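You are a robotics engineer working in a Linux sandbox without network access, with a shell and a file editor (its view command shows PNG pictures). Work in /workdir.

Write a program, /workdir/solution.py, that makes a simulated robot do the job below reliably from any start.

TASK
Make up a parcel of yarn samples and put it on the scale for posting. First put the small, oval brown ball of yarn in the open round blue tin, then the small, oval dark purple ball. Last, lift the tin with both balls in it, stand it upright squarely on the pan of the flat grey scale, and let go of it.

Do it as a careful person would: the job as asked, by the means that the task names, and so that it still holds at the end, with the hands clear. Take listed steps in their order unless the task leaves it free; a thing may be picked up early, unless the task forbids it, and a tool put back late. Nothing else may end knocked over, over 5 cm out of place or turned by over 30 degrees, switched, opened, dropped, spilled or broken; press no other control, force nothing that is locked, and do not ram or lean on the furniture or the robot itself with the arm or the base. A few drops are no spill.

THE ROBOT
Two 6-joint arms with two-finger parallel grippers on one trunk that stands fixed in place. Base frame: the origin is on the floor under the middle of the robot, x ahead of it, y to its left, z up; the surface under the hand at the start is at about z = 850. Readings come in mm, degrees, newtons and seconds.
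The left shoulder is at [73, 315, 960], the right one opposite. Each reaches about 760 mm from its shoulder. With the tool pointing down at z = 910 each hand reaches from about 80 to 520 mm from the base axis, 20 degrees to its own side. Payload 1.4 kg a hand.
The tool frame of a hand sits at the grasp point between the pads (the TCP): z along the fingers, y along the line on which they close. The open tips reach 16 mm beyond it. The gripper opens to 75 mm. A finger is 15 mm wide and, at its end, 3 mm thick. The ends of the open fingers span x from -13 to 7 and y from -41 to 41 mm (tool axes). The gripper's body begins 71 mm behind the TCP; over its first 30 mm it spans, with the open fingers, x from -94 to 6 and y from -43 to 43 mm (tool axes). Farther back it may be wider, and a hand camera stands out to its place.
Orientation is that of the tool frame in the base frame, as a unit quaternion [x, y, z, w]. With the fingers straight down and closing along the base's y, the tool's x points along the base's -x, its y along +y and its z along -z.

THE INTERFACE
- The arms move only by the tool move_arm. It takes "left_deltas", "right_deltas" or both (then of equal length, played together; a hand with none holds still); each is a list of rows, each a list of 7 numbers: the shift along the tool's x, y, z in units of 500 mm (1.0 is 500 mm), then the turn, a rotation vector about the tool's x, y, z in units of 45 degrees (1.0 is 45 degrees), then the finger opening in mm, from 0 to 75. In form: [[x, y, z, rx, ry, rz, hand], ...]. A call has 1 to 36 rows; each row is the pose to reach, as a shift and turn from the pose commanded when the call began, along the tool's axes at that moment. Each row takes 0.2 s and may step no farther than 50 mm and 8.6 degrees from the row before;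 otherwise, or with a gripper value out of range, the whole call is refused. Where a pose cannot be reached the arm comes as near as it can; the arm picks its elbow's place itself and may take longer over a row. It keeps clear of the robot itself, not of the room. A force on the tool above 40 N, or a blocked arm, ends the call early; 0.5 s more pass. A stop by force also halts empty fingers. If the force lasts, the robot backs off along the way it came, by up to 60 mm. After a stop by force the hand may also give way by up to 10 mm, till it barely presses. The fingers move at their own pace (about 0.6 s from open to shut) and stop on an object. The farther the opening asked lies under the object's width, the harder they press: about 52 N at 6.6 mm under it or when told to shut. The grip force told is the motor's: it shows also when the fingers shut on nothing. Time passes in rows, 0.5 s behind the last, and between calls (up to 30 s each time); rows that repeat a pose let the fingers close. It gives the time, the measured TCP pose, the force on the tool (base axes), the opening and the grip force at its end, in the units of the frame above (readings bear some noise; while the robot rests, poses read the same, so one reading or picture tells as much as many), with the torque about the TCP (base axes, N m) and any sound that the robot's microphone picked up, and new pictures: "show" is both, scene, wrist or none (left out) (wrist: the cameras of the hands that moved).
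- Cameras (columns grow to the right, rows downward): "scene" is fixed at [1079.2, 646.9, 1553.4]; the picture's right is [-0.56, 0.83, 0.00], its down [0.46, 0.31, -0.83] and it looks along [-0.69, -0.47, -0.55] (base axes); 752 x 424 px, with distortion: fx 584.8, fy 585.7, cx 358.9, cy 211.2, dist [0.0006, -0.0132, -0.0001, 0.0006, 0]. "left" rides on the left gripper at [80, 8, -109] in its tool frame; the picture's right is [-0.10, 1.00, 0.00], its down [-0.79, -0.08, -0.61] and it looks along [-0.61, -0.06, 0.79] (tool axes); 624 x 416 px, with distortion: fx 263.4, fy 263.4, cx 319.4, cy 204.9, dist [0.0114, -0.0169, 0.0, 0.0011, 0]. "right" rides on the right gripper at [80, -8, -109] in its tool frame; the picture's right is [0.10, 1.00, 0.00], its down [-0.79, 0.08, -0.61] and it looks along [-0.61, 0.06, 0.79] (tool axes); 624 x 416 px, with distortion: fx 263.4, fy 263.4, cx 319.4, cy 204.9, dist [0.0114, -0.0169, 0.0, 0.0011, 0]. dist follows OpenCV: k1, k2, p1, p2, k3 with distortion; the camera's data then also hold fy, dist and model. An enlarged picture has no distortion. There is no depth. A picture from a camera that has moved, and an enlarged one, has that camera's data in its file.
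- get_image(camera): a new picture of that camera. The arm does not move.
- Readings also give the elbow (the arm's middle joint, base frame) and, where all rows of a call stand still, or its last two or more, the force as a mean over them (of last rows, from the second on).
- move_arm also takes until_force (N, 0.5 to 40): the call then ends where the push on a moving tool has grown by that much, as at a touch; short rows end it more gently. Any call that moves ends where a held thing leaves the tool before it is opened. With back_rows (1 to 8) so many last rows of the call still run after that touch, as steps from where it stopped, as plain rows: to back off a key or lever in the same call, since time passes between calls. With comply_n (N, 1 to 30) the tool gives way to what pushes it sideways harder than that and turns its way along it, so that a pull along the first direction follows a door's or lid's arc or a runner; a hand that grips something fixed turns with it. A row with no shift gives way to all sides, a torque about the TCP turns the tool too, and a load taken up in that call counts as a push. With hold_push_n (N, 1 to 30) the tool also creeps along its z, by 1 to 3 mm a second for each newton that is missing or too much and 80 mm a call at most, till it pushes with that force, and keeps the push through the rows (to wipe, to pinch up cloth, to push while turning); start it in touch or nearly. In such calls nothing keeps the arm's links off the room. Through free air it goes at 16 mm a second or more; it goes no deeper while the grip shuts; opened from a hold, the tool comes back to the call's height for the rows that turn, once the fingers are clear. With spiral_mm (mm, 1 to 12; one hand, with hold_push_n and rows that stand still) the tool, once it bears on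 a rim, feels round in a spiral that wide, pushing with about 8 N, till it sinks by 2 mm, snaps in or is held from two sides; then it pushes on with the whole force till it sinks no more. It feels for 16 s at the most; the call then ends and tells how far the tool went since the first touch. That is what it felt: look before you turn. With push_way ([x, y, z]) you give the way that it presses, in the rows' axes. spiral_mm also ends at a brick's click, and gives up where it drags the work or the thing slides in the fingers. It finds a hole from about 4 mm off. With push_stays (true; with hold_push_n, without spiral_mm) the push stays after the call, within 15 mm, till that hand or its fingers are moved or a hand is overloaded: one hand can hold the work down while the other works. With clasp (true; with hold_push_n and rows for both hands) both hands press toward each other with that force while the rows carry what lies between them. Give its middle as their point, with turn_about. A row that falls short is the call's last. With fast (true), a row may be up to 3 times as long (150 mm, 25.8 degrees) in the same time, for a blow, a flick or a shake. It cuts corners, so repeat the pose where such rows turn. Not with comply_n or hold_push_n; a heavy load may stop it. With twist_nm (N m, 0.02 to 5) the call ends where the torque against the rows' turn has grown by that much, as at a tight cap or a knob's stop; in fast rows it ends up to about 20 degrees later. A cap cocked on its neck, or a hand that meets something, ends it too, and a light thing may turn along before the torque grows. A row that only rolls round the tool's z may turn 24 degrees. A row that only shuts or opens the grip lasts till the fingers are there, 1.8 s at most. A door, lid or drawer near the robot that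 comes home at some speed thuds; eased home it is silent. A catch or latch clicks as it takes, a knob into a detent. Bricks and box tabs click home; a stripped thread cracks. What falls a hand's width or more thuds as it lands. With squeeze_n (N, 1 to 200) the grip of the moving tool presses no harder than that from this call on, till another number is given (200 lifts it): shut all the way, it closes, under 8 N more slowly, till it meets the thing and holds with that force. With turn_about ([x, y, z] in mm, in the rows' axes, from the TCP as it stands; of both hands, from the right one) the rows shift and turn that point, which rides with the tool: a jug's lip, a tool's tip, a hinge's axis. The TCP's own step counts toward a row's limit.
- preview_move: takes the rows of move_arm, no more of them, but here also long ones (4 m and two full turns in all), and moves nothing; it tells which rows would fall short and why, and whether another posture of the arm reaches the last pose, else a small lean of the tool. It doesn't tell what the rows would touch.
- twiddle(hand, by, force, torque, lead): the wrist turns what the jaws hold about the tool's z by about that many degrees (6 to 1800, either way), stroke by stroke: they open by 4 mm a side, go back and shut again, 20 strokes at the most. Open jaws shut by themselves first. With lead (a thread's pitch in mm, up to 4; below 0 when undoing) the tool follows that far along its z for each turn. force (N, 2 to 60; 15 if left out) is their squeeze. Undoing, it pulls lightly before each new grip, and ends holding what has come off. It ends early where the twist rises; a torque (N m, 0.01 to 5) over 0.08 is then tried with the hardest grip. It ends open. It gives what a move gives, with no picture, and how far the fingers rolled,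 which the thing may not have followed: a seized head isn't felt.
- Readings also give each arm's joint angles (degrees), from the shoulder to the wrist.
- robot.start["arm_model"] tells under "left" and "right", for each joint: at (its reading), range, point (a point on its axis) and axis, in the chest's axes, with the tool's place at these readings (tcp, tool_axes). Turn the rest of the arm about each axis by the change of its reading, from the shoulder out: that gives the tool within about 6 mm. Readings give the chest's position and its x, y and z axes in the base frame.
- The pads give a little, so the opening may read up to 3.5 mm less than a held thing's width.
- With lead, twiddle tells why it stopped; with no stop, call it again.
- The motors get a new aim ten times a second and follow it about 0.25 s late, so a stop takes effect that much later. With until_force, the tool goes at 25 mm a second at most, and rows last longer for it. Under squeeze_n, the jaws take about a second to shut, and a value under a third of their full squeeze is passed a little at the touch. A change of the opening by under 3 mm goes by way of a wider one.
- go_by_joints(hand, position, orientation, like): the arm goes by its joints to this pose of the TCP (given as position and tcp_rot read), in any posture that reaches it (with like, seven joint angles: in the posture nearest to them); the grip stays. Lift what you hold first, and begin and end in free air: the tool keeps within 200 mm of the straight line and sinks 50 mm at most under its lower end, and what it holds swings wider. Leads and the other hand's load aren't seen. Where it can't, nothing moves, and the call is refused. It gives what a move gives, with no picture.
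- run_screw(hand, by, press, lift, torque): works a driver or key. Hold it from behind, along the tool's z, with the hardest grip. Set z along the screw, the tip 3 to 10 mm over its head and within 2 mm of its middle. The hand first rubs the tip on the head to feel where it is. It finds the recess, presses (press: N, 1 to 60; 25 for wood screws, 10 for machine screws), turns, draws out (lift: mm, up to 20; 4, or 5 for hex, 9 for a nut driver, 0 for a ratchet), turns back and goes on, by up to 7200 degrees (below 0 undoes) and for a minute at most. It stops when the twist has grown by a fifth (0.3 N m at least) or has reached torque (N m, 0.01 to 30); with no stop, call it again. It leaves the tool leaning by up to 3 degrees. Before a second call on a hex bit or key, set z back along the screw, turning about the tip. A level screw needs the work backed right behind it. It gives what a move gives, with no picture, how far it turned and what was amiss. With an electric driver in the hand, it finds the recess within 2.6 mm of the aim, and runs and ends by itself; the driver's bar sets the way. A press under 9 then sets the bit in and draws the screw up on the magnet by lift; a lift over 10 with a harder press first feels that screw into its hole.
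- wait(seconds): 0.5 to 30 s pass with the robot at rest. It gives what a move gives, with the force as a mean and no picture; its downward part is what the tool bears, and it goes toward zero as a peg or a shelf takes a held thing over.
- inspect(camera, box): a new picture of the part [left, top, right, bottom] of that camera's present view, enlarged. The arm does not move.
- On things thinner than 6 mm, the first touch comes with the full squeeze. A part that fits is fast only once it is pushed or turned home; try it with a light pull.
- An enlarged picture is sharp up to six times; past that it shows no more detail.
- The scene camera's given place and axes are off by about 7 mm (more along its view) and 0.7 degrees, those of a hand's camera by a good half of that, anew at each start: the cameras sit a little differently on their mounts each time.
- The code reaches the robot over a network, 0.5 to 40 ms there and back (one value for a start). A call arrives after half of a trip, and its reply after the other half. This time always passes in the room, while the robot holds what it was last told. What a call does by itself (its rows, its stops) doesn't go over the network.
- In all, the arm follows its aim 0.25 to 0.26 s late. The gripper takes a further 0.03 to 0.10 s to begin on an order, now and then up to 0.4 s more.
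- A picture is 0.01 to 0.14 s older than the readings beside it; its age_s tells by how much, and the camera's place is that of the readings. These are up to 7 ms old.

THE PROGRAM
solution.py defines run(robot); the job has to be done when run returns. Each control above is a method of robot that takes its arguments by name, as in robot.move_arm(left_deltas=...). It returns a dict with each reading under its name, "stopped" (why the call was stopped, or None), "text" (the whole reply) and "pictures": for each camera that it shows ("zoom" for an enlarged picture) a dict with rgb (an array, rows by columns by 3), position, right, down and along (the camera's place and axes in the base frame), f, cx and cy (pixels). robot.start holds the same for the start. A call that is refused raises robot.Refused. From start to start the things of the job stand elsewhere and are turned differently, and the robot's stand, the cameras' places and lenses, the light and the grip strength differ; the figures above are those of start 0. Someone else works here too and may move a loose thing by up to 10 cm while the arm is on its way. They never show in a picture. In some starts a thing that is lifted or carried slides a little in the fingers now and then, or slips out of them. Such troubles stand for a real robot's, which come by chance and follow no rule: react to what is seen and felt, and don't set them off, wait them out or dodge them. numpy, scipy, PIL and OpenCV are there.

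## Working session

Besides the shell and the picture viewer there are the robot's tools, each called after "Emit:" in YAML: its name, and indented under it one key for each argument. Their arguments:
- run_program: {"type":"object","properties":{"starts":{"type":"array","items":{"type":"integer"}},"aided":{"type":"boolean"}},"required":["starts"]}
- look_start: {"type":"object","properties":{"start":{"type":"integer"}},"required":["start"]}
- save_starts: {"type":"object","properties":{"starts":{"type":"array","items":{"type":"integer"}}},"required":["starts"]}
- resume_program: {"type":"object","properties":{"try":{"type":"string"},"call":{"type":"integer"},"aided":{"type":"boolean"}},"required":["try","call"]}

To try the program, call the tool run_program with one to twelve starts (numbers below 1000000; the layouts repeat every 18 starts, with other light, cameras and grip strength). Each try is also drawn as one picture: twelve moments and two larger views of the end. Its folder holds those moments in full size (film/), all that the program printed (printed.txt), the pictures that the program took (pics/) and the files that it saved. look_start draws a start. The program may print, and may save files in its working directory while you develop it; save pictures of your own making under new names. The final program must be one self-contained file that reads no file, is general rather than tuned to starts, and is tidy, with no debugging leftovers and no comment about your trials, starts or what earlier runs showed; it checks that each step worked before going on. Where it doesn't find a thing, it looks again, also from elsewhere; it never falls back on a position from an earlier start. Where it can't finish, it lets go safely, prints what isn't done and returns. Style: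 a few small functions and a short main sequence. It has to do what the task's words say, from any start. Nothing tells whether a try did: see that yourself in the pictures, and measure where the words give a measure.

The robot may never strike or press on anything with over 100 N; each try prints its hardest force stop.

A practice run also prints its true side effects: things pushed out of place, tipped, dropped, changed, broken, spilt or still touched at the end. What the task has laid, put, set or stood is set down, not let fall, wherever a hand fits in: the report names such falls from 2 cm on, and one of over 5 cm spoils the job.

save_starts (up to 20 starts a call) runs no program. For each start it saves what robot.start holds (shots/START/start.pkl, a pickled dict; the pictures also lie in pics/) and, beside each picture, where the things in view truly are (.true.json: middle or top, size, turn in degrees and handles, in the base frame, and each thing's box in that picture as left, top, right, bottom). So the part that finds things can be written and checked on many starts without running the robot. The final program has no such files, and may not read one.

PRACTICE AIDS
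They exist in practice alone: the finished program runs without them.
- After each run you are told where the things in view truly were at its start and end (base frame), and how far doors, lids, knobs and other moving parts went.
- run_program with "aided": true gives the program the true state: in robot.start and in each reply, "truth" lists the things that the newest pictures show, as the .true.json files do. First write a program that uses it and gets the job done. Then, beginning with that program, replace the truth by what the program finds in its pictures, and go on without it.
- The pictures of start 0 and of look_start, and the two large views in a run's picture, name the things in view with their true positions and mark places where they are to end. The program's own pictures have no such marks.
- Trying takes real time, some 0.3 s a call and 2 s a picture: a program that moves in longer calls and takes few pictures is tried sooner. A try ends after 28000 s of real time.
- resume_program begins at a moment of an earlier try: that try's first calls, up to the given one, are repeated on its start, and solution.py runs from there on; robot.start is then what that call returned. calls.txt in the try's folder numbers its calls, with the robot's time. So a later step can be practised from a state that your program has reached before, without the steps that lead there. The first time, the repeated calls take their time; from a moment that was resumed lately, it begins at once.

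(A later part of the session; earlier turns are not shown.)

View /workdir/dev/a.png

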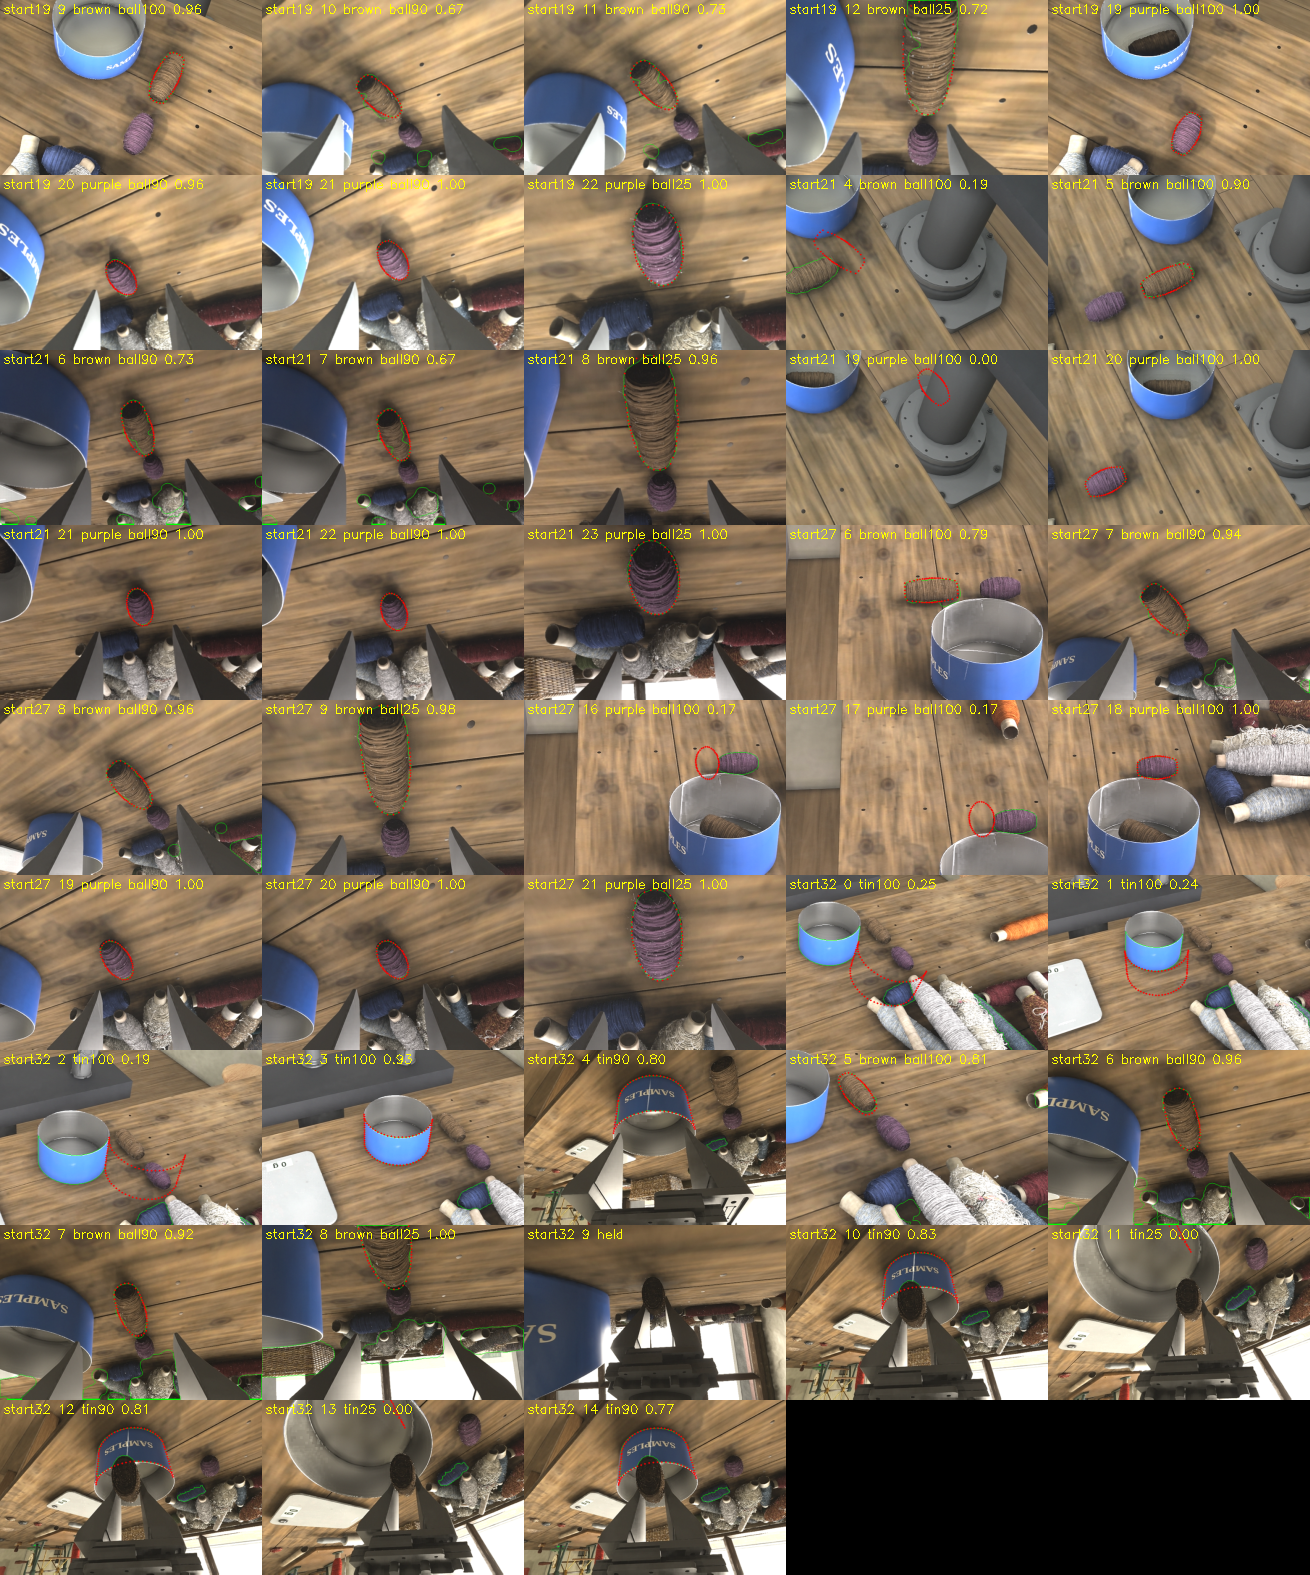

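```bash
cd /workdir && ls && ls dev runs && cat dev/core.py
```

```text
dev
pics
runs
shots
solution.py
start0
dev:
a.png
aided1.py
b.png
core.py
core_v1.py
kin.py
lib0.py
list.py
m0.png
m1.png
m2.png
mont.py
see.py
show.py
show2.py
stats.py
stats2.py
t_ball.py
t_blue.py
t_dark.py
t_held.py
t_plan.py
t_scale.py
t_tin.py
t_tin0.py
tail.py
tex.py
tile.py

runs:
002_start2
003_start2
004_start0
004_start1
004_start10
004_start15
004_start17
004_start3
004_start7
004_start9
006_start19
006_start21
006_start27
006_start32
007_start21
007_start23
007_start27
007_start28
007_start32
007_start34
"""Put the brown and then the purple ball of yarn in the blue tin, and stand the tin on the scale.

Lengths are in mm, angles in degrees and places in the robot's base frame.
"""
from collections import namedtuple
from itertools import product

import cv2
import numpy as np
from scipy import ndimage
from scipy.optimize import least_squares
from scipy.spatial.transform import Rotation

UP = np.array([0.0, 0.0, 1.0])
TABLE_Z = 850.0
TRAVEL_Z = 1010.0                       # the hand and a held ball pass over the tin at this height
TIN_RADIUS, TIN_HEIGHT, TIN_FLOOR = 83.0, 90.0, 4.0
TIN_LIFT = 72.0                         # clears the scale even if the tin slides down in the fingers
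SQUARELY = 9.0                          # how far the tin may stand from the middle of the pan
UNSEEN = 1e6
WORK_AREA = [np.array([x, y, TABLE_Z]) for x in (420, 600, 780) for y in range(-450, 451, 180)]

Pose = namedtuple("Pose", "position turn opening hover")     # hover: the point that the hand comes down from


class Trouble(Exception):
    """A step went wrong; the message says how."""


# ---------------------------------------------------------------- geometry

def unit(degrees):
    angle = np.radians(degrees)
    return np.stack([np.cos(angle), np.sin(angle), 0 * angle], -1)


def bearing(vector):
    return np.degrees(np.arctan2(vector[1], vector[0]))


def apart(a, b):
    """Level distance between two places."""
    return np.hypot(a[0] - b[0], a[1] - b[1])


def spin(degrees):
    return Rotation.from_euler("Z", degrees, degrees=True)


def attitude(heading, tilt, lean=0):
    """Fingers down, then tilted forward along the heading and leant to its left."""
    return Rotation.from_euler("ZXY", [heading, lean, 180 - tilt], degrees=True)


def project(view, points):
    rays = points - view["position"]
    depth = np.maximum(rays @ view["along"], 1.0)
    return np.stack([view["f"] * (rays @ view["right"]) / depth + view["cx"],
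                     view["f"] * (rays @ view["down"]) / depth + view["cy"]], -1)


def px_per_mm(view, point):
    return view["f"] / max((point - view["position"]) @ view["along"], 1.0)


# ---------------------------------------------------------------- seeing

def zoom(robot, camera, point, half):
    """An enlarged picture reaching `half` mm around a point, for the camera placed as at the start."""
    view = robot.start["pictures"][camera]
    size = np.array(view["rgb"].shape[1::-1])
    reach = np.minimum(half * px_per_mm(view, point), size / 2)
    middle = np.clip(project(view, point), reach, size - reach)
    box = [int(edge) for edge in (*(middle - reach), *(middle + reach))]
    return robot.inspect(camera=camera, box=box)["pictures"]["zoom"]


def tints(view, blur):
    """Red and blue relative to green, as logarithms."""
    red, green, blue = np.log(cv2.GaussianBlur(view["rgb"].astype(np.float32), (0, 0), blur) + 1).transpose(2, 0, 1)
    return red - green, blue - green


def morph(mask, operation, size):
    disc = cv2.getStructuringElement(cv2.MORPH_ELLIPSE, (int(size) | 1,) * 2)
    return cv2.morphologyEx(mask.astype(np.uint8), operation, disc) > 0


class Thing:
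    """A thing of known shape, found by laying its outline on the edge of a colour mask.

    A fit is (x, y, z, tilt about x, tilt about y, yaw); `slack` is how freely each of them may vary.
    """
    place, tilt, yaw = None, np.zeros(3), 0.0

    def fit(self, view, near, span, hidden):
        """The best fit within `span` of a place, and the share of its outline that the picture bears out."""
        mask = self.mask(view, px_per_mm(view, near))
        edge = np.where(mask, 0.5 - ndimage.distance_transform_edt(mask), ndimage.distance_transform_edt(~mask) - 0.5)
        edge[hidden] = UNSEEN

        def gaps(fit):
            pixels = self.outline(view, fit[:3], Rotation.from_euler("XYZ", fit[3:], degrees=True).as_matrix())
            return ndimage.map_coordinates(edge, pixels.T[::-1], order=1, cval=UNSEEN) / px_per_mm(view, fit[:3])

        def misfit(fit, used, reach):
            gap = np.clip(gaps(fit)[used], -50, 50)
            return np.r_[gap / np.hypot(1, gap / reach), min(reach, 3) * (fit - guess) / self.slack]

        steps = np.linspace(-span, span, 2 * round(span / self.stride) + 1)
        guesses = [np.r_[near + (dx, dy, 0), 0, 0, yaw] for dx, dy, yaw in product(steps, steps, self.yaws)]
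        fit = guess = min(guesses, key=lambda guess: np.minimum(np.abs(gaps(guess)), self.stride).sum())
        for reach in (8, 3, 1.5):
            fit = least_squares(misfit, fit, bounds=(guess - 3 * self.slack, guess + 3 * self.slack),
                                args=(np.abs(gaps(fit)) < 25, reach), max_nfev=25).x
        gap = np.abs(gaps(fit))
        return fit, np.sum(gap < 2.5) / max(np.sum(gap < 1000), self.least_in_view * len(gap))

    def see(self, view, near, span, behind=None):
        """Note where the picture shows the thing, which may be partly `behind` the tin; False if it does not."""
        fit, share = self.fit(view, near, span, behind.covers(view, 4, 0) if behind else [])
        if share >= 0.6:
            self.place, self.tilt, self.yaw = fit[:3], np.r_[fit[3:5], 0], fit[5]
        return share >= 0.6


class Ball(Thing):
    """A ball of yarn lying on its side; its place is its middle."""
    height, size, stride, least_in_view = 19.0, 50.0, 14.0, 0.9
    slack, yaws = np.array([20, 20, 6, 0.01, 0.01, 20]), range(-90, 90, 30)

    def __init__(self, colour, length, radius, taper):
        self.colour, self.name, self.handled = colour, colour + " ball", False
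        along, around = (grid.ravel() for grid in np.meshgrid(np.linspace(-1, 1, 9), np.radians(range(0, 360, 20))))
        girth = radius * (1 - taper * along ** 2)
        self.surface = np.c_[along * length / 2, girth * np.cos(around), girth * np.sin(around)]

    def mask(self, view, scale):
        """Brown yarn differs from the wood by its strands, purple yarn by its hue; shaded ends are near black."""
        light = view["rgb"].astype(np.float32).mean(-1)
        black, usual = np.percentile(light, [0.2, 50])
        dark = cv2.GaussianBlur(light, (0, 0), 2) < black + 0.17 * (usual - black)
        red, blue = tints(view, 2)
        if self.colour == "brown":
            fine, coarse = (cv2.GaussianBlur(np.log(light + 15), (0, 0), blur) for blur in (0.7, 1.6))
            texture = cv2.medianBlur(np.clip(4000 * np.abs(fine - coarse), 0, 255).astype(np.uint8), 13)
            strands = texture > max(70, 3 * np.median(texture))
            yarn = strands & (blue < -0.05) & (red > 0.05) & (red < 0.42) | dark & (blue < 0.01)
        else:
            yarn = (blue > -0.01) & ((red > 0.07) & (red - blue < 0.33) | dark)
        return morph(ndimage.binary_fill_holes(morph(yarn, cv2.MORPH_CLOSE, 4 * scale)), cv2.MORPH_OPEN, 18 * scale)

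    def outline(self, view, place, turn):
        middle, ways = project(view, place), unit(np.arange(0, 360, 7.5))[:, :2]
        extent = ((project(view, self.surface @ turn.T + place) - middle) @ ways.T).max(0)
        return middle + ways * (extent / np.maximum(ways @ ways.T, 1e-3)).min(1)[:, None]


class Tin(Thing):
    """The tin; its place is the middle of its foot."""
    name, height, size, stride, least_in_view = "tin", 0.0, 130.0, 14.0, 0.9
    slack, yaws, laid = np.array([20, 20, 10, 5, 5, 0.01]), [0], False

    def mask(self, view, scale):
        red, blue = tints(view, 0.8)
        return ndimage.binary_fill_holes(morph(blue - red > 0.16, cv2.MORPH_CLOSE, 5))

    def outline(self, view, place, turn):
        """The border of the part of the blue wall that faces the camera."""
        eye = (view["position"] - place) @ turn
        spread = np.degrees(np.arccos(min(0.9, TIN_RADIUS / np.hypot(*eye[:2]))))
        foot = TIN_RADIUS * unit(bearing(eye) + np.linspace(-spread, spread, 30))
        sides = foot[[0, -1], None] + np.linspace(5, TIN_HEIGHT - 5, 12)[:, None] * UP
        return project(view, np.vstack([foot, foot + TIN_HEIGHT * UP, *sides]) @ turn.T + place)

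    def covers(self, view, margin, lowest):
        """The pixels that the tin takes up from the height `lowest` to its rim."""
        ring = self.place + (TIN_RADIUS + margin) * unit(np.arange(0, 360, 10))
        pixels = project(view, np.vstack([ring + lowest * UP, ring + TIN_HEIGHT * UP])).astype(np.int32)
        return cv2.fillConvexPoly(np.zeros(view["rgb"].shape[:2], np.uint8), cv2.convexHull(pixels), 1) > 0


class Scale(Thing):
    """The scale; its place is the middle of its top."""
    name, height, size, stride, least_in_view = "scale", 18.0, 130.0, 20.0, 0.4
    slack, yaws = np.array([20, 20, 10, 4, 4, 15]), range(-90, 90, 15)

    def mask(self, view, scale):
        red, blue = tints(view, 0.8)
        light, wood = view["rgb"].mean(-1), blue - red < -0.3
        pale = ~wood & (blue - red < 0.16) & (light > np.median(light[wood] if wood.any() else light))
        return ndimage.binary_fill_holes(morph(pale, cv2.MORPH_OPEN, 5))

    def outline(self, view, place, turn):
        """The straight stretches of the top's edge."""
        run = np.linspace(-1, 1, 16)[:, None]
        edges = np.vstack([run * (92, 0, 0) + (0, 85, 0), run * (0, 67, 0) + (110, 0, 0)])
        return project(view, np.vstack([edges, -edges]) @ turn.T + place)

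    def pan(self):
        """The middle of the pan, which lies beyond the display that faces the robot."""
        return self.place + 18 * unit((self.yaw + 90) % 180 - 90)


# ---------------------------------------------------------------- moving

class Arm:
    def __init__(self, robot, side):
        self.robot, self.side, self.other = robot, side, None
        self.base = np.add(robot.start["chest position"], [*robot.start["arm_model"][side]["point"][0][:2], 0])
        self.read(robot.start)
        self.start_position, self.start_turn = self.position, self.turn
        self.opening, self.grasp, self.parked = 75, None, False
        self.slant = None       # how level things look tilted to this hand, in axes that turn with the arm

    def read(self, reply):
        self.position = np.array(reply[self.side + "_position"])
        self.turn = Rotation.from_quat(reply[self.side + "_tcp_rot"])
        self.width = reply[self.side + "_gripper_width"]

    def heading(self, place):
        return bearing(place - self.base)

    def spare_reach(self, position, turn):
        """About how far a pose is from stretching the arm out or bending its wrist to the stop."""
        wrist = position - self.base - turn.apply([44, 0, 166])
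        fingers = turn.apply(UP)
        pointing = np.arctan2(fingers[2], fingers @ unit(bearing(wrist)))
        out, up = np.hypot(*wrist[:2]) - 20 - 74 * np.cos(pointing), wrist[2] - 74 * np.sin(pointing)
        span = np.hypot(out, up)
        forearm = np.arctan2(up, out) - np.arccos(min(1, (span ** 2 + 252 ** 2 - 264 ** 2) / (2 * 252 * span)))
        return min(516 - span, 5 * (101 - np.degrees(forearm - pointing)))

    def above(self, place, turn, z):
        """The point at height z over a place, drawn in as far as the arm's reach demands."""
        points = [np.r_[place[:2], z] - inward * unit(self.heading(place)) for inward in range(0, 300, 5)]
        return max(points, key=lambda point: min(self.spare_reach(point, turn), 10))

    def play(self, rows):
        reply = self.robot.move_arm(**{self.side + "_deltas": [[*row, self.opening] for row in rows]})
        self.read(reply)
        self.parked = False
        if reply["stopped"]:
            raise Trouble(f"the {self.side} arm stopped: {reply['stopped']}")

    def glide(self, position, turn, pace):
        """One smooth, straight move with steps of at most `pace` mm."""
        shift = self.turn.inv().apply(position - self.position)
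        swing = (self.turn.inv() * turn).as_rotvec(degrees=True)
        count = int(min(35, 1 + max(1.5 * np.linalg.norm(shift) / pace, np.linalg.norm(swing) / 5)))
        shares = (1 - np.cos(np.pi * np.r_[1:count + 1, count] / count)) / 2
        self.play([[*(share * shift / 500), *(share * swing / 45)] for share in shares])

    def go(self, position, turn, within=12, pace=25):
        """Glide there, then make up for what the soft joints lag; returns the distance still missing."""
        self.glide(position, turn, pace)
        for _ in range(3):
            miss = np.linalg.norm(position - self.position)
            if miss < within:
                break
            self.glide(self.position + (position - self.position) * min(0.85, 15 / miss), turn, pace)
        return np.linalg.norm(position - self.position)

    def grip(self, opening):
        self.opening = opening
        self.play([[0] * 6] * 2)

    def holds(self):
        return self.opening == 0 and self.width > 1.5

    def rise(self):
        for z in (TRAVEL_Z - 30, TRAVEL_Z):
            if self.position[2] < z - 15:
                self.go(self.above(self.position, self.turn, z), self.turn)

    def park(self):
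        """Swing out to the arm's own side, clear of the work and of the scene camera's view."""
        if not self.parked:
            self.rise()
            outward = np.copysign(55, self.base[1])
            self.go(np.r_[(self.base + 250 * unit(outward))[:2], TRAVEL_Z], attitude(outward, 20))
            self.parked = True

    def picture(self, place, half):
        """An enlarged picture from the hand's camera, its axes set right by the slant."""
        as_at_start = self.start_position + (self.start_turn * self.turn.inv()).apply(place - self.position)
        view = zoom(self.robot, self.side, as_at_start, half)
        if self.slant is None:
            return view
        fix = Rotation.from_rotvec(-spin(self.heading(self.position)).apply(self.slant), degrees=True)
        return {**view, **{axis: fix.apply(view[axis]) for axis in ("right", "down", "along")},
                "position": self.position + fix.apply(view["position"] - self.position)}

    def look(self, thing, near, span, behind=None):
        if self.slant is None and not isinstance(thing, Ball):
            if not thing.see(self.picture(near, thing.size + span), near, span, behind):
                return False
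            self.slant = spin(-self.heading(self.position)).apply(thing.tilt)
        return thing.see(self.picture(near, thing.size + span), near, span, behind)

    def face(self, place):
        """Go to where the hand's camera has a good view of a place."""
        self.other.park()
        self.rise()
        turn = attitude(self.heading(place), 25)
        self.go(self.above(place - 115 * unit(self.heading(place)), turn, TRAVEL_Z), turn)


# ---------------------------------------------------------------- finding

def likely_places(arm, thing):
    """Where the thing was last, then where the scene camera shows it, then all over the work area."""
    last = thing.place
    if last is not None:
        yield last
    start = arm.base + (420, -0.5 * arm.base[1], 0) if last is None else last
    spots = sorted((spot + thing.height * UP for spot in WORK_AREA), key=lambda spot: apart(spot, start))
    for spot in spots:
        arm.park()
        arm.other.park()
        if thing.see(zoom(arm.robot, "scene", spot, thing.size + 100), spot, 100):
            yield np.r_[thing.place[:2], spot[2]]
    yield from spots


def locate(arm, thing, behind=None):
    """Measure the thing with a hand's camera, searching for it if need be."""
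    for place in likely_places(arm, thing):
        viewer = arm if apart(arm.base, place) < 720 else min(arm, arm.other, key=lambda a: apart(a.base, place))
        for _ in range(3):
            viewer.face(place)
            if not viewer.look(thing, place, 90, behind):
                break
            if apart(thing.place, place) < 45:
                return
            place = thing.place
    raise Trouble(f"the {thing.name} is nowhere to be seen")


def lies_inside(arm, ball, tin):
    """Look down into the tin for a patch of the ball's colour on the grey lining."""
    heading = arm.heading(tin.place)
    position = tin.place - 20 * unit(heading) + (TIN_HEIGHT + 45) * UP
    turn = max((attitude(heading, tilt) for tilt in range(15, 41, 5)),
               key=lambda turn: min(arm.spare_reach(position, turn), 5))
    arm.go(arm.above(position, turn, position[2]), turn)
    view = arm.picture(tin.place, tin.size)
    mouth, scale = tin.covers(view, -10, TIN_HEIGHT), px_per_mm(view, tin.place)
    red, blue = (tint - np.median(tint[mouth]) for tint in tints(view, 2))
    yarn = (red > 0.07) & (blue < -0.06 if ball.colour == "brown" else blue > 0.02)
    return morph(yarn & mouth, cv2.MORPH_OPEN, 12 * scale).sum() / scale ** 2 > 400


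# ---------------------------------------------------------------- planning

def hand_edges(opening):
    """Points along the fingers, the gripper's body and its camera, in tool axes."""
    side = opening / 2
    corners = np.array([(-13, side + 3, 16), (7, side + 3, 16), (3, side + 24, -56), (-90, side + 24, -60),
                        (6, 43, -71), (6, 10, -106), (68, 12, -106), (80, 18, -96)])
    edges = np.linspace(corners[:-1], corners[1:], 8).reshape(-1, 3)
    return np.vstack([edges, edges * (1, -1, 1)])


def safest(arm, poses, tin, load=np.empty((0, 3))):
    """A pose within reach whose way in keeps hand and load clear of the tin; earlier poses are preferred."""
    def room(pose):
        points = np.linspace(pose.position, pose.hover, 10)[:, None] - tin.place
        points = points + pose.turn.apply(np.vstack([hand_edges(pose.opening), load]))
        gap = np.hypot(np.hypot(points[..., 0], points[..., 1]) - TIN_RADIUS,
                       np.maximum(points[..., 2] - TIN_HEIGHT, 0))
        return min(arm.spare_reach(pose.position, pose.turn) + 4, gap.min(), 13)

    pose = poses[np.argmax([room(pose) for pose in poses] - np.linspace(0, 6, len(poses)))]
    if arm.spare_reach(pose.position, pose.turn) < -10:
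        raise Trouble(f"the {arm.side} arm cannot reach that far")
    return pose


def ball_grasp(arm, ball, tin):
    """Across the ball's waist; beside the tin the hand opens less and leans away."""
    radial, poses = arm.heading(ball.place), []
    heading = radial + (ball.yaw - radial + 90) % 180 - 90
    hands = [(75, 0), (62, 0), (62, 10), (62, -10), (56, 20), (56, -20)]
    for skew, (opening, lean), tilt in product((0, 20, -20), hands, (25, 30, 35, 40, 44, 48, 15, 5)):
        position, turn = ball.place + (8 + 0.3 * abs(lean)) * UP, attitude(heading + skew, tilt, lean)
        hover = position - turn.apply(UP) * 70 / np.cos(np.radians(tilt))
        poses.append(Pose(position, turn, opening, arm.above(hover, turn, hover[2])))
    return safest(arm, poses, tin)


def ball_berth(arm, tin, load, side):
    """On the tin's floor to one side, the hand leaning toward the middle to keep off the rim."""
    heading, poses = arm.heading(tin.place), []
    for offset, tilt, ahead in product((28, 20, 10), range(20, 46, 5), (5, 15, -5, -15)):
        turn = attitude(heading, tilt, side * offset / 2)
        floor = tin.place + side * offset * unit(heading + 90) + ahead * unit(heading) + TIN_FLOOR * UP
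        position = floor - turn.apply(load)[:, 2].min() * UP
        poses.append(Pose(position, turn, 50, arm.above(position, turn, position[2] + TIN_HEIGHT + 15)))
    return safest(arm, poses, tin, load)


def rim_pose(arm, foot, swing, tilt, rest=Rotation.identity()):
    """The fingers astride the near wall of a tin that stands at `foot`, turned off the upright by `rest`."""
    heading = arm.heading(foot) + swing
    wall = (TIN_RADIUS - 2) * unit(heading + np.copysign(90, swing)) + (TIN_HEIGHT - 20) * UP
    position, turn = foot + rest.apply(wall), rest * attitude(heading, tilt)
    return Pose(position, turn, 50, arm.above(position, turn, position[2] + 60))


def rim_style(arm, *feet):
    """The swing and tilt of a rim grasp with which the arm can lift the tin at all these places."""
    def room(style):
        poses = [rim_pose(arm, foot, *style) for foot in feet]
        return min(25, *(arm.spare_reach(pose.position + 60 * UP, pose.turn) for pose in poses))

    return max(product((45, -45, 30, -30), range(25, 51, 5)), key=room)


def handier(arm, *things):
    return min(arm, arm.other, key=lambda either: max(apart(either.base, thing.place) for thing in things))


# ---------------------------------------------------------------- handling

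def hover(arm, pose):
    if not arm.holds():
        arm.opening = pose.opening
    arm.go(arm.above(pose.hover, pose.turn, max(TRAVEL_Z, pose.hover[2])), pose.turn)
    arm.go(pose.hover, pose.turn, within=5)


def take(arm, thing, position, turn):
    if arm.go(position, turn, within=3.5, pace=15) > 12:
        raise Trouble(f"the hand did not get down to the {thing.name}")
    arm.grip(0)
    if not arm.holds():
        raise Trouble(f"the fingers missed the {thing.name}")


def set_down(arm, pose, step):
    """Lower the load, lastly by steps from where the hand has got to so as not to press on it, and let go."""
    arm.glide(pose.position + 8 * UP, pose.turn, 10)
    for _ in range(2):
        arm.glide(np.r_[pose.position[:2], arm.position[2] - step], pose.turn, 10)
    if not arm.holds():
        raise Trouble("the hand lost its load")
    arm.grip(pose.opening)
    arm.go(pose.hover, pose.turn, pace=15)


def recover(arm):
    """Put back whatever the hand still holds, and draw it clear."""
    try:
        if arm.holds():
            arm.go(arm.above(arm.grasp.hover, arm.grasp.turn, arm.position[2]), arm.grasp.turn, pace=15)
            set_down(arm, arm.grasp, 8)
        if arm.opening == 0:
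            arm.grip(50)
        arm.rise()
    except Trouble as trouble:
        print(trouble)


def pick(arm, ball, tin):
    """Pick the ball up after a last look from close by; returns its surface in tool axes."""
    grasp, planned_for = ball_grasp(arm, ball, tin), ball.place
    hover(arm, grasp)
    if not arm.look(ball, planned_for, 25) or apart(ball.place, planned_for) > 25:
        raise Trouble(f"the {ball.name} is not where it was")
    arm.grasp = grasp._replace(position=grasp.position + ball.place - planned_for)
    take(arm, ball, arm.grasp.position, grasp.turn)
    ball.handled = True
    load = grasp.turn.inv().apply(spin(ball.yaw).apply(ball.surface) + ball.place - arm.position)
    arm.go(grasp.hover, grasp.turn)
    return load


def pack(arm, ball, tin, side):
    """One round of laying a ball in the tin; True once it is seen to lie there."""
    if ball.place is not None:
        arm = handier(arm, ball, tin)
    locate(arm, tin)
    if ball.handled and lies_inside(arm, ball, tin):
        return True
    locate(arm, ball)
    load = pick(arm, ball, tin)
    locate(arm, tin)
    berth = ball_berth(arm, tin, load, side)
    hover(arm, berth)
    set_down(arm, berth, 5)
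    return False


def weigh(arm, tin, scale):
    """One round of standing the tin on the scale; True once it is seen to stand squarely on the pan."""
    if scale.place is None:
        locate(arm, scale)
    locate(arm, tin)
    if apart(tin.place, scale.place) < 250:
        locate(arm, scale, behind=tin)
    if tin.laid and apart(tin.place, scale.pan()) < SQUARELY:
        return True
    style, tin.laid = rim_style(arm, tin.place, scale.pan()), False
    rest = Rotation.from_rotvec(tin.tilt * (np.linalg.norm(tin.tilt) > 4), degrees=True)
    arm.grasp, berth = rim_pose(arm, tin.place, *style, rest), rim_pose(arm, scale.pan(), *style)
    hover(arm, arm.grasp)
    take(arm, tin, arm.grasp.position, arm.grasp.turn)
    carry_z = berth.position[2] + (TIN_LIFT - scale.height if apart(tin.place, scale.pan()) > 40 else 25)
    for pose in (rim_pose(arm, tin.place, *style), berth):
        arm.go(arm.above(pose.position, pose.turn, carry_z), pose.turn, within=6, pace=15)
    tin.place = scale.pan()
    set_down(arm, berth, 10)
    tin.laid = True
    return False


def persist(step, arm, *things):
    for _ in range(8):
        try:
            if step(arm, *things):
                return True
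        except Trouble as trouble:
            print(trouble)
            recover(arm)
            recover(arm.other)
    return False


def run(robot):
    left, right = Arm(robot, "left"), Arm(robot, "right")
    left.other, right.other = right, left
    tin, scale = Tin(), Scale()
    steps = {"put the brown ball in the tin": (pack, left, Ball("brown", 90, 21, 0.3), tin, 1),
             "put the purple ball in the tin": (pack, left, Ball("purple", 67, 20.3, 0.4), tin, -1),
             "stand the tin squarely on the scale": (weigh, right, tin, scale)}
    for name, step in list(steps.items()):
        if not persist(*step):
            print("Not done:", "; ".join(steps))
            break
        del steps[name]
    for arm in (left, right):
        persist(lambda arm: arm.park() or True, arm)
```

```bash
cd /workdir && cat dev/tail.py && cat dev/show2.py && cat dev/t_held.py
```

```text
# ======== dev harness ========
import pickle, traceback, builtins
_out = open('full.txt', 'w'); _log = []; _known = {}
_names = {'brown ball': 'walnut yarn ball', 'purple ball': 'damson yarn ball', 'tin': 'sample tin', 'scale': 'yarn scale'}
def _p(*a):
    builtins.print(*a, file=_out, flush=True)
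def print(*a):
    builtins.print(*a); _p('!!', *a)
def _f(v, n=0):
    return str([float(x) if n else int(x) for x in np.round(v, n)]).replace(' ', '')
class _Spy:
    def __init__(s, r): s.r = r; s.start = r.start; s.last = r.start; s.note(r.start)
    def note(s, rep):
        t = rep.get('truth', []); t = t['things'] if isinstance(t, dict) else t
        for x in t:
            if x['name'] in _names.values():
                c = np.array(x['centre']); o = _known.get(x['name'])
                if o is not None and np.abs(c - o['centre']).max() > 2 and not ('ball' in x['name'] and s.last['right_gripper_force'] > 10): _p('      TRUTH', x['name'], _f(o['centre']), '->', _f(c), x.get('yaw'), x.get('tilt'))
                _known[x['name']] = x
    def move_arm(s, **k):
        s.last = s.r.move_arm(**k); s.note(s.last)
        x = [l for l in s.last['text'].split('\n') if 'reach' in l or 'sound' in l or 'heard' in l]
        if x or s.last['stopped']: _p('      TEXT', x, s.last['stopped'])
        return s.last
    def get_image(s, **k):
        rep = s.r.get_image(**k); s.note(rep); return rep
    def inspect(s, **k):
        rep = s.r.inspect(**k); s.note(rep)
        v = dict(rep['pictures']['zoom'])
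        _log.append(dict(cam=k['camera'], view=v, truth=dict(_known), t=s.last['t'], tag='', last={a: b for a, b in s.last.items() if a not in ('pictures', 'arm_model', 'text', 'truth')}))
        return rep
_see, _fit, _go, _grip, _inside = Thing.see, Thing.fit, Arm.go, Arm.grip, lies_inside
def _fit2(s, view, near, span, hidden):
    pose, share = _fit(s, view, near, span, hidden); _log[-1]['view'] = view
    _log[-1].setdefault('fits', []).append(dict(name=s.name, near=near, span=span, pose=pose, share=share)); _log[-1]['tag'] += s.name + str(span)
    s._last = pose, share
    return pose, share
def _see2(s, view, near, span, *a, **k):
    ok = _see(s, view, near, span, *a, **k); pose, share = s._last
    T = _known.get(_names[s.name]); err = ''
    if T is not None and ok: err = 'ERR' + _f(s.place - T['centre'] - {'tin': -45, 'scale': 9}.get(s.name, 0) * UP)
    _p(f'   see#{len(_log)-1}', _log[-1]['cam'], s.name, 'near', _f(near), span, '->', _f(s.place if ok else pose[:3]), _f(pose[3:], 1), round(share, 2), 'OK' if ok else 'no', err)
    return ok
def _go2(_go, s, position, turn, *a, **k):
    t0 = s.robot.last['t']
    try: return _go(s, position, turn, *a, **k)
    finally:
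        e = turn.as_euler('ZXY', degrees=True); z = turn.apply(UP); y = turn.apply([0, 1, 0])
        _p(f"{t0:.0f}-{s.robot.last['t']:.0f}", s.side[0], _f(position), 'hd', round(bearing(y) - 90), 'tilt', round(np.degrees(np.arccos(-z[2]))), 'err', _f(s.position - position), 'F', _f(s.robot.last[s.side + '_wrist_force']), 'w', s.width)
def _grip2(s, o):
    try: _grip(s, o)
    finally: _p('   grip', o, s.width, _f(s.position))
    if DEV_PICS and o == 0: s.picture(s.position, 300); _log[-1]['tag'] = 'held'
def lies_inside(arm, ball, tin):
    r = _inside(arm, ball, tin); _log[-1].update(tag='inside ' + ball.colour, tin=tin.place, result=r); _p(f'   inside#{len(_log)-1}', ball.colour, r); return r
_glide = Arm.glide; _depth = [0]
def _go3(s, *a, **k):
    _depth[0] += 1
    try: return _go2(_go, s, *a, **k)
    finally: _depth[0] -= 1
def _glide3(s, *a, **k):
    return _glide(s, *a, **k) if _depth[0] else _go2(_glide, s, *a, **k)
_pic = Arm.picture
def _pic2(s, *a):
    v = _pic(s, *a); _log[-1]['view'] = v; return v
Thing.see, Thing.fit, Arm.go, Arm.glide, Arm.grip, Arm.picture = _see2, _fit2, _go3, _glide3, _grip2, _pic2
_run = run
DEV_PICS = True
def run(robot):
    try: _run(_Spy(robot))
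    except Exception:
        print(traceback.format_exc())
    finally: pickle.dump(_log, open('log2.pkl', 'wb'))
import sys,pickle,re; sys.path.insert(0,'dev')
from core import *
# usage: show2.py out cols scale run:idx,idx,a-b ...
out,cols,sc=sys.argv[1],int(sys.argv[2]),float(sys.argv[3])
TH={'tin':Tin(),'scale':Scale(),'brown ball':BROWN,'purple ball':PURPLE} if 'BROWN' in dir() else {'tin':Tin(),'scale':Scale(),'brown ball':Ball('brown',90,21,.3),'purple ball':Ball('purple',67,20.3,.4)}
ims=[]
for a in sys.argv[4:]:
    run,ids=a.split(':'); log=pickle.load(open('runs/'+run+'/log2.pkl','rb'))
    idx=[]
    for t in ids.split(','):
        if re.match(r'\d+-\d+$',t): idx+=range(int(t.split('-')[0]),int(t.split('-')[1])+1)
        elif t.isdigit(): idx.append(int(t))
        else: idx+=[i for i,e in enumerate(log) if re.search(t,e['cam']+' '+e['tag'])]
    for i in idx:
        e=log[i]; v=e['view']; im=cv2.convertScaleAbs(v['rgb'][:,:,::-1].copy(),alpha=1.3); txt=f"{run[4:]} {i} {e['tag']}"
        for f in e.get('fits',[]):
            th=TH[f['name']]; m=th.mask(v,px_per_mm(v,f['near']))
            cv2.drawContours(im,cv2.findContours(m.astype(np.uint8),1,1)[0],-1,(0,255,0),1)
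            for u in th.outline(v,f['pose'][:3],Rotation.from_euler('XYZ',f['pose'][3:],degrees=True).as_matrix()): cv2.circle(im,tuple(np.clip(u,-99,999).round().astype(int)),2,(0,0,255),-1)
            txt+=f" {f['share']:.2f}"
        im=cv2.resize(cv2.getRectSubPix(im,(624,416),(im.shape[1]/2,im.shape[0]/2)),None,fx=sc,fy=sc,interpolation=cv2.INTER_AREA)
        cv2.putText(im,txt,(3,13),0,0.42,(0,255,255),1); ims.append(im)
while len(ims)%cols: ims.append(np.zeros_like(ims[0]))
cv2.imwrite(out,np.vstack([np.hstack(ims[i:i+cols]) for i in range(0,len(ims),cols)]))
import sys,pickle,glob,re; sys.path.insert(0,'dev')
from core import *
np.set_printoptions(suppress=True,precision=1)
ims=[]
for run in sorted(glob.glob('runs/007*')):
    n=0
    for i,e in enumerate(pickle.load(open(run+'/log2.pkl','rb'))):
        if e['cam']=='right' and e['tag']=='held' and n<3:
            n+=1
            v=e['view']; p=np.array(e['last']['right_position']); R=Rotation.from_quat(e['last']['right_tcp_rot'])
            y=R.apply([0,1,0]); h=bearing(y)-90
            near=p-81*unit(h+90)-70*UP
            t=Tin(); t.least_in_view=0.3
            q,s=t.fit(v,near,14,[])
            d=spin(-h).apply(q[:3]-near); T=e['truth']['sample tin']
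            print(run[9:],i,'in-hand',d,spin(-h).apply([q[3],q[4],0])[:2],round(s,2),'vs truth',spin(-h).apply(q[:3]-T['centre']+45*UP),'nominal vs truth',spin(-h).apply(near-T['centre']+45*UP),T['tilt'],e['last']['right_gripper_width'])
            im=v['rgb'][:,:,::-1].copy()
            cv2.drawContours(im,cv2.findContours(t.mask(v,1).astype(np.uint8),1,1)[0],-1,(0,255,0),1)
            for u in t.outline(v,q[:3],Rotation.from_euler('XYZ',q[3:],degrees=True).as_matrix()): cv2.circle(im,tuple(np.clip(u,-99,999).round().astype(int)),3,(0,0,255),-1)
            ims.append(cv2.resize(im,None,fx=.5,fy=.5,interpolation=cv2.INTER_AREA))
for run,ids in (('007_start32',[28]),('007_start34',[31]),('007_start23',[30]),('007_start28',[28])):
    log=pickle.load(open('runs/'+run+'/log2.pkl','rb'))
    for i in ids:
        e=log[i]; v=e['view']; q=e['fits'][0]['pose']; t=Tin(); im=v['rgb'][:,:,::-1].copy()
        cv2.drawContours(im,cv2.findContours(t.mask(v,1).astype(np.uint8),1,1)[0],-1,(0,255,0),1)
        for u in t.outline(v,q[:3],Rotation.from_euler('XYZ',q[3:],degrees=True).as_matrix()): cv2.circle(im,tuple(np.clip(u,-99,999).round().astype(int)),1,(0,0,255),-1)
        ims.append(im[50:258,160:472])
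cols=4
while len(ims)%cols: ims.append(np.zeros_like(ims[0]))
cv2.imwrite('dev/a.png',np.vstack([np.hstack(ims[i:i+cols]) for i in range(0,len(ims),cols)]))
```

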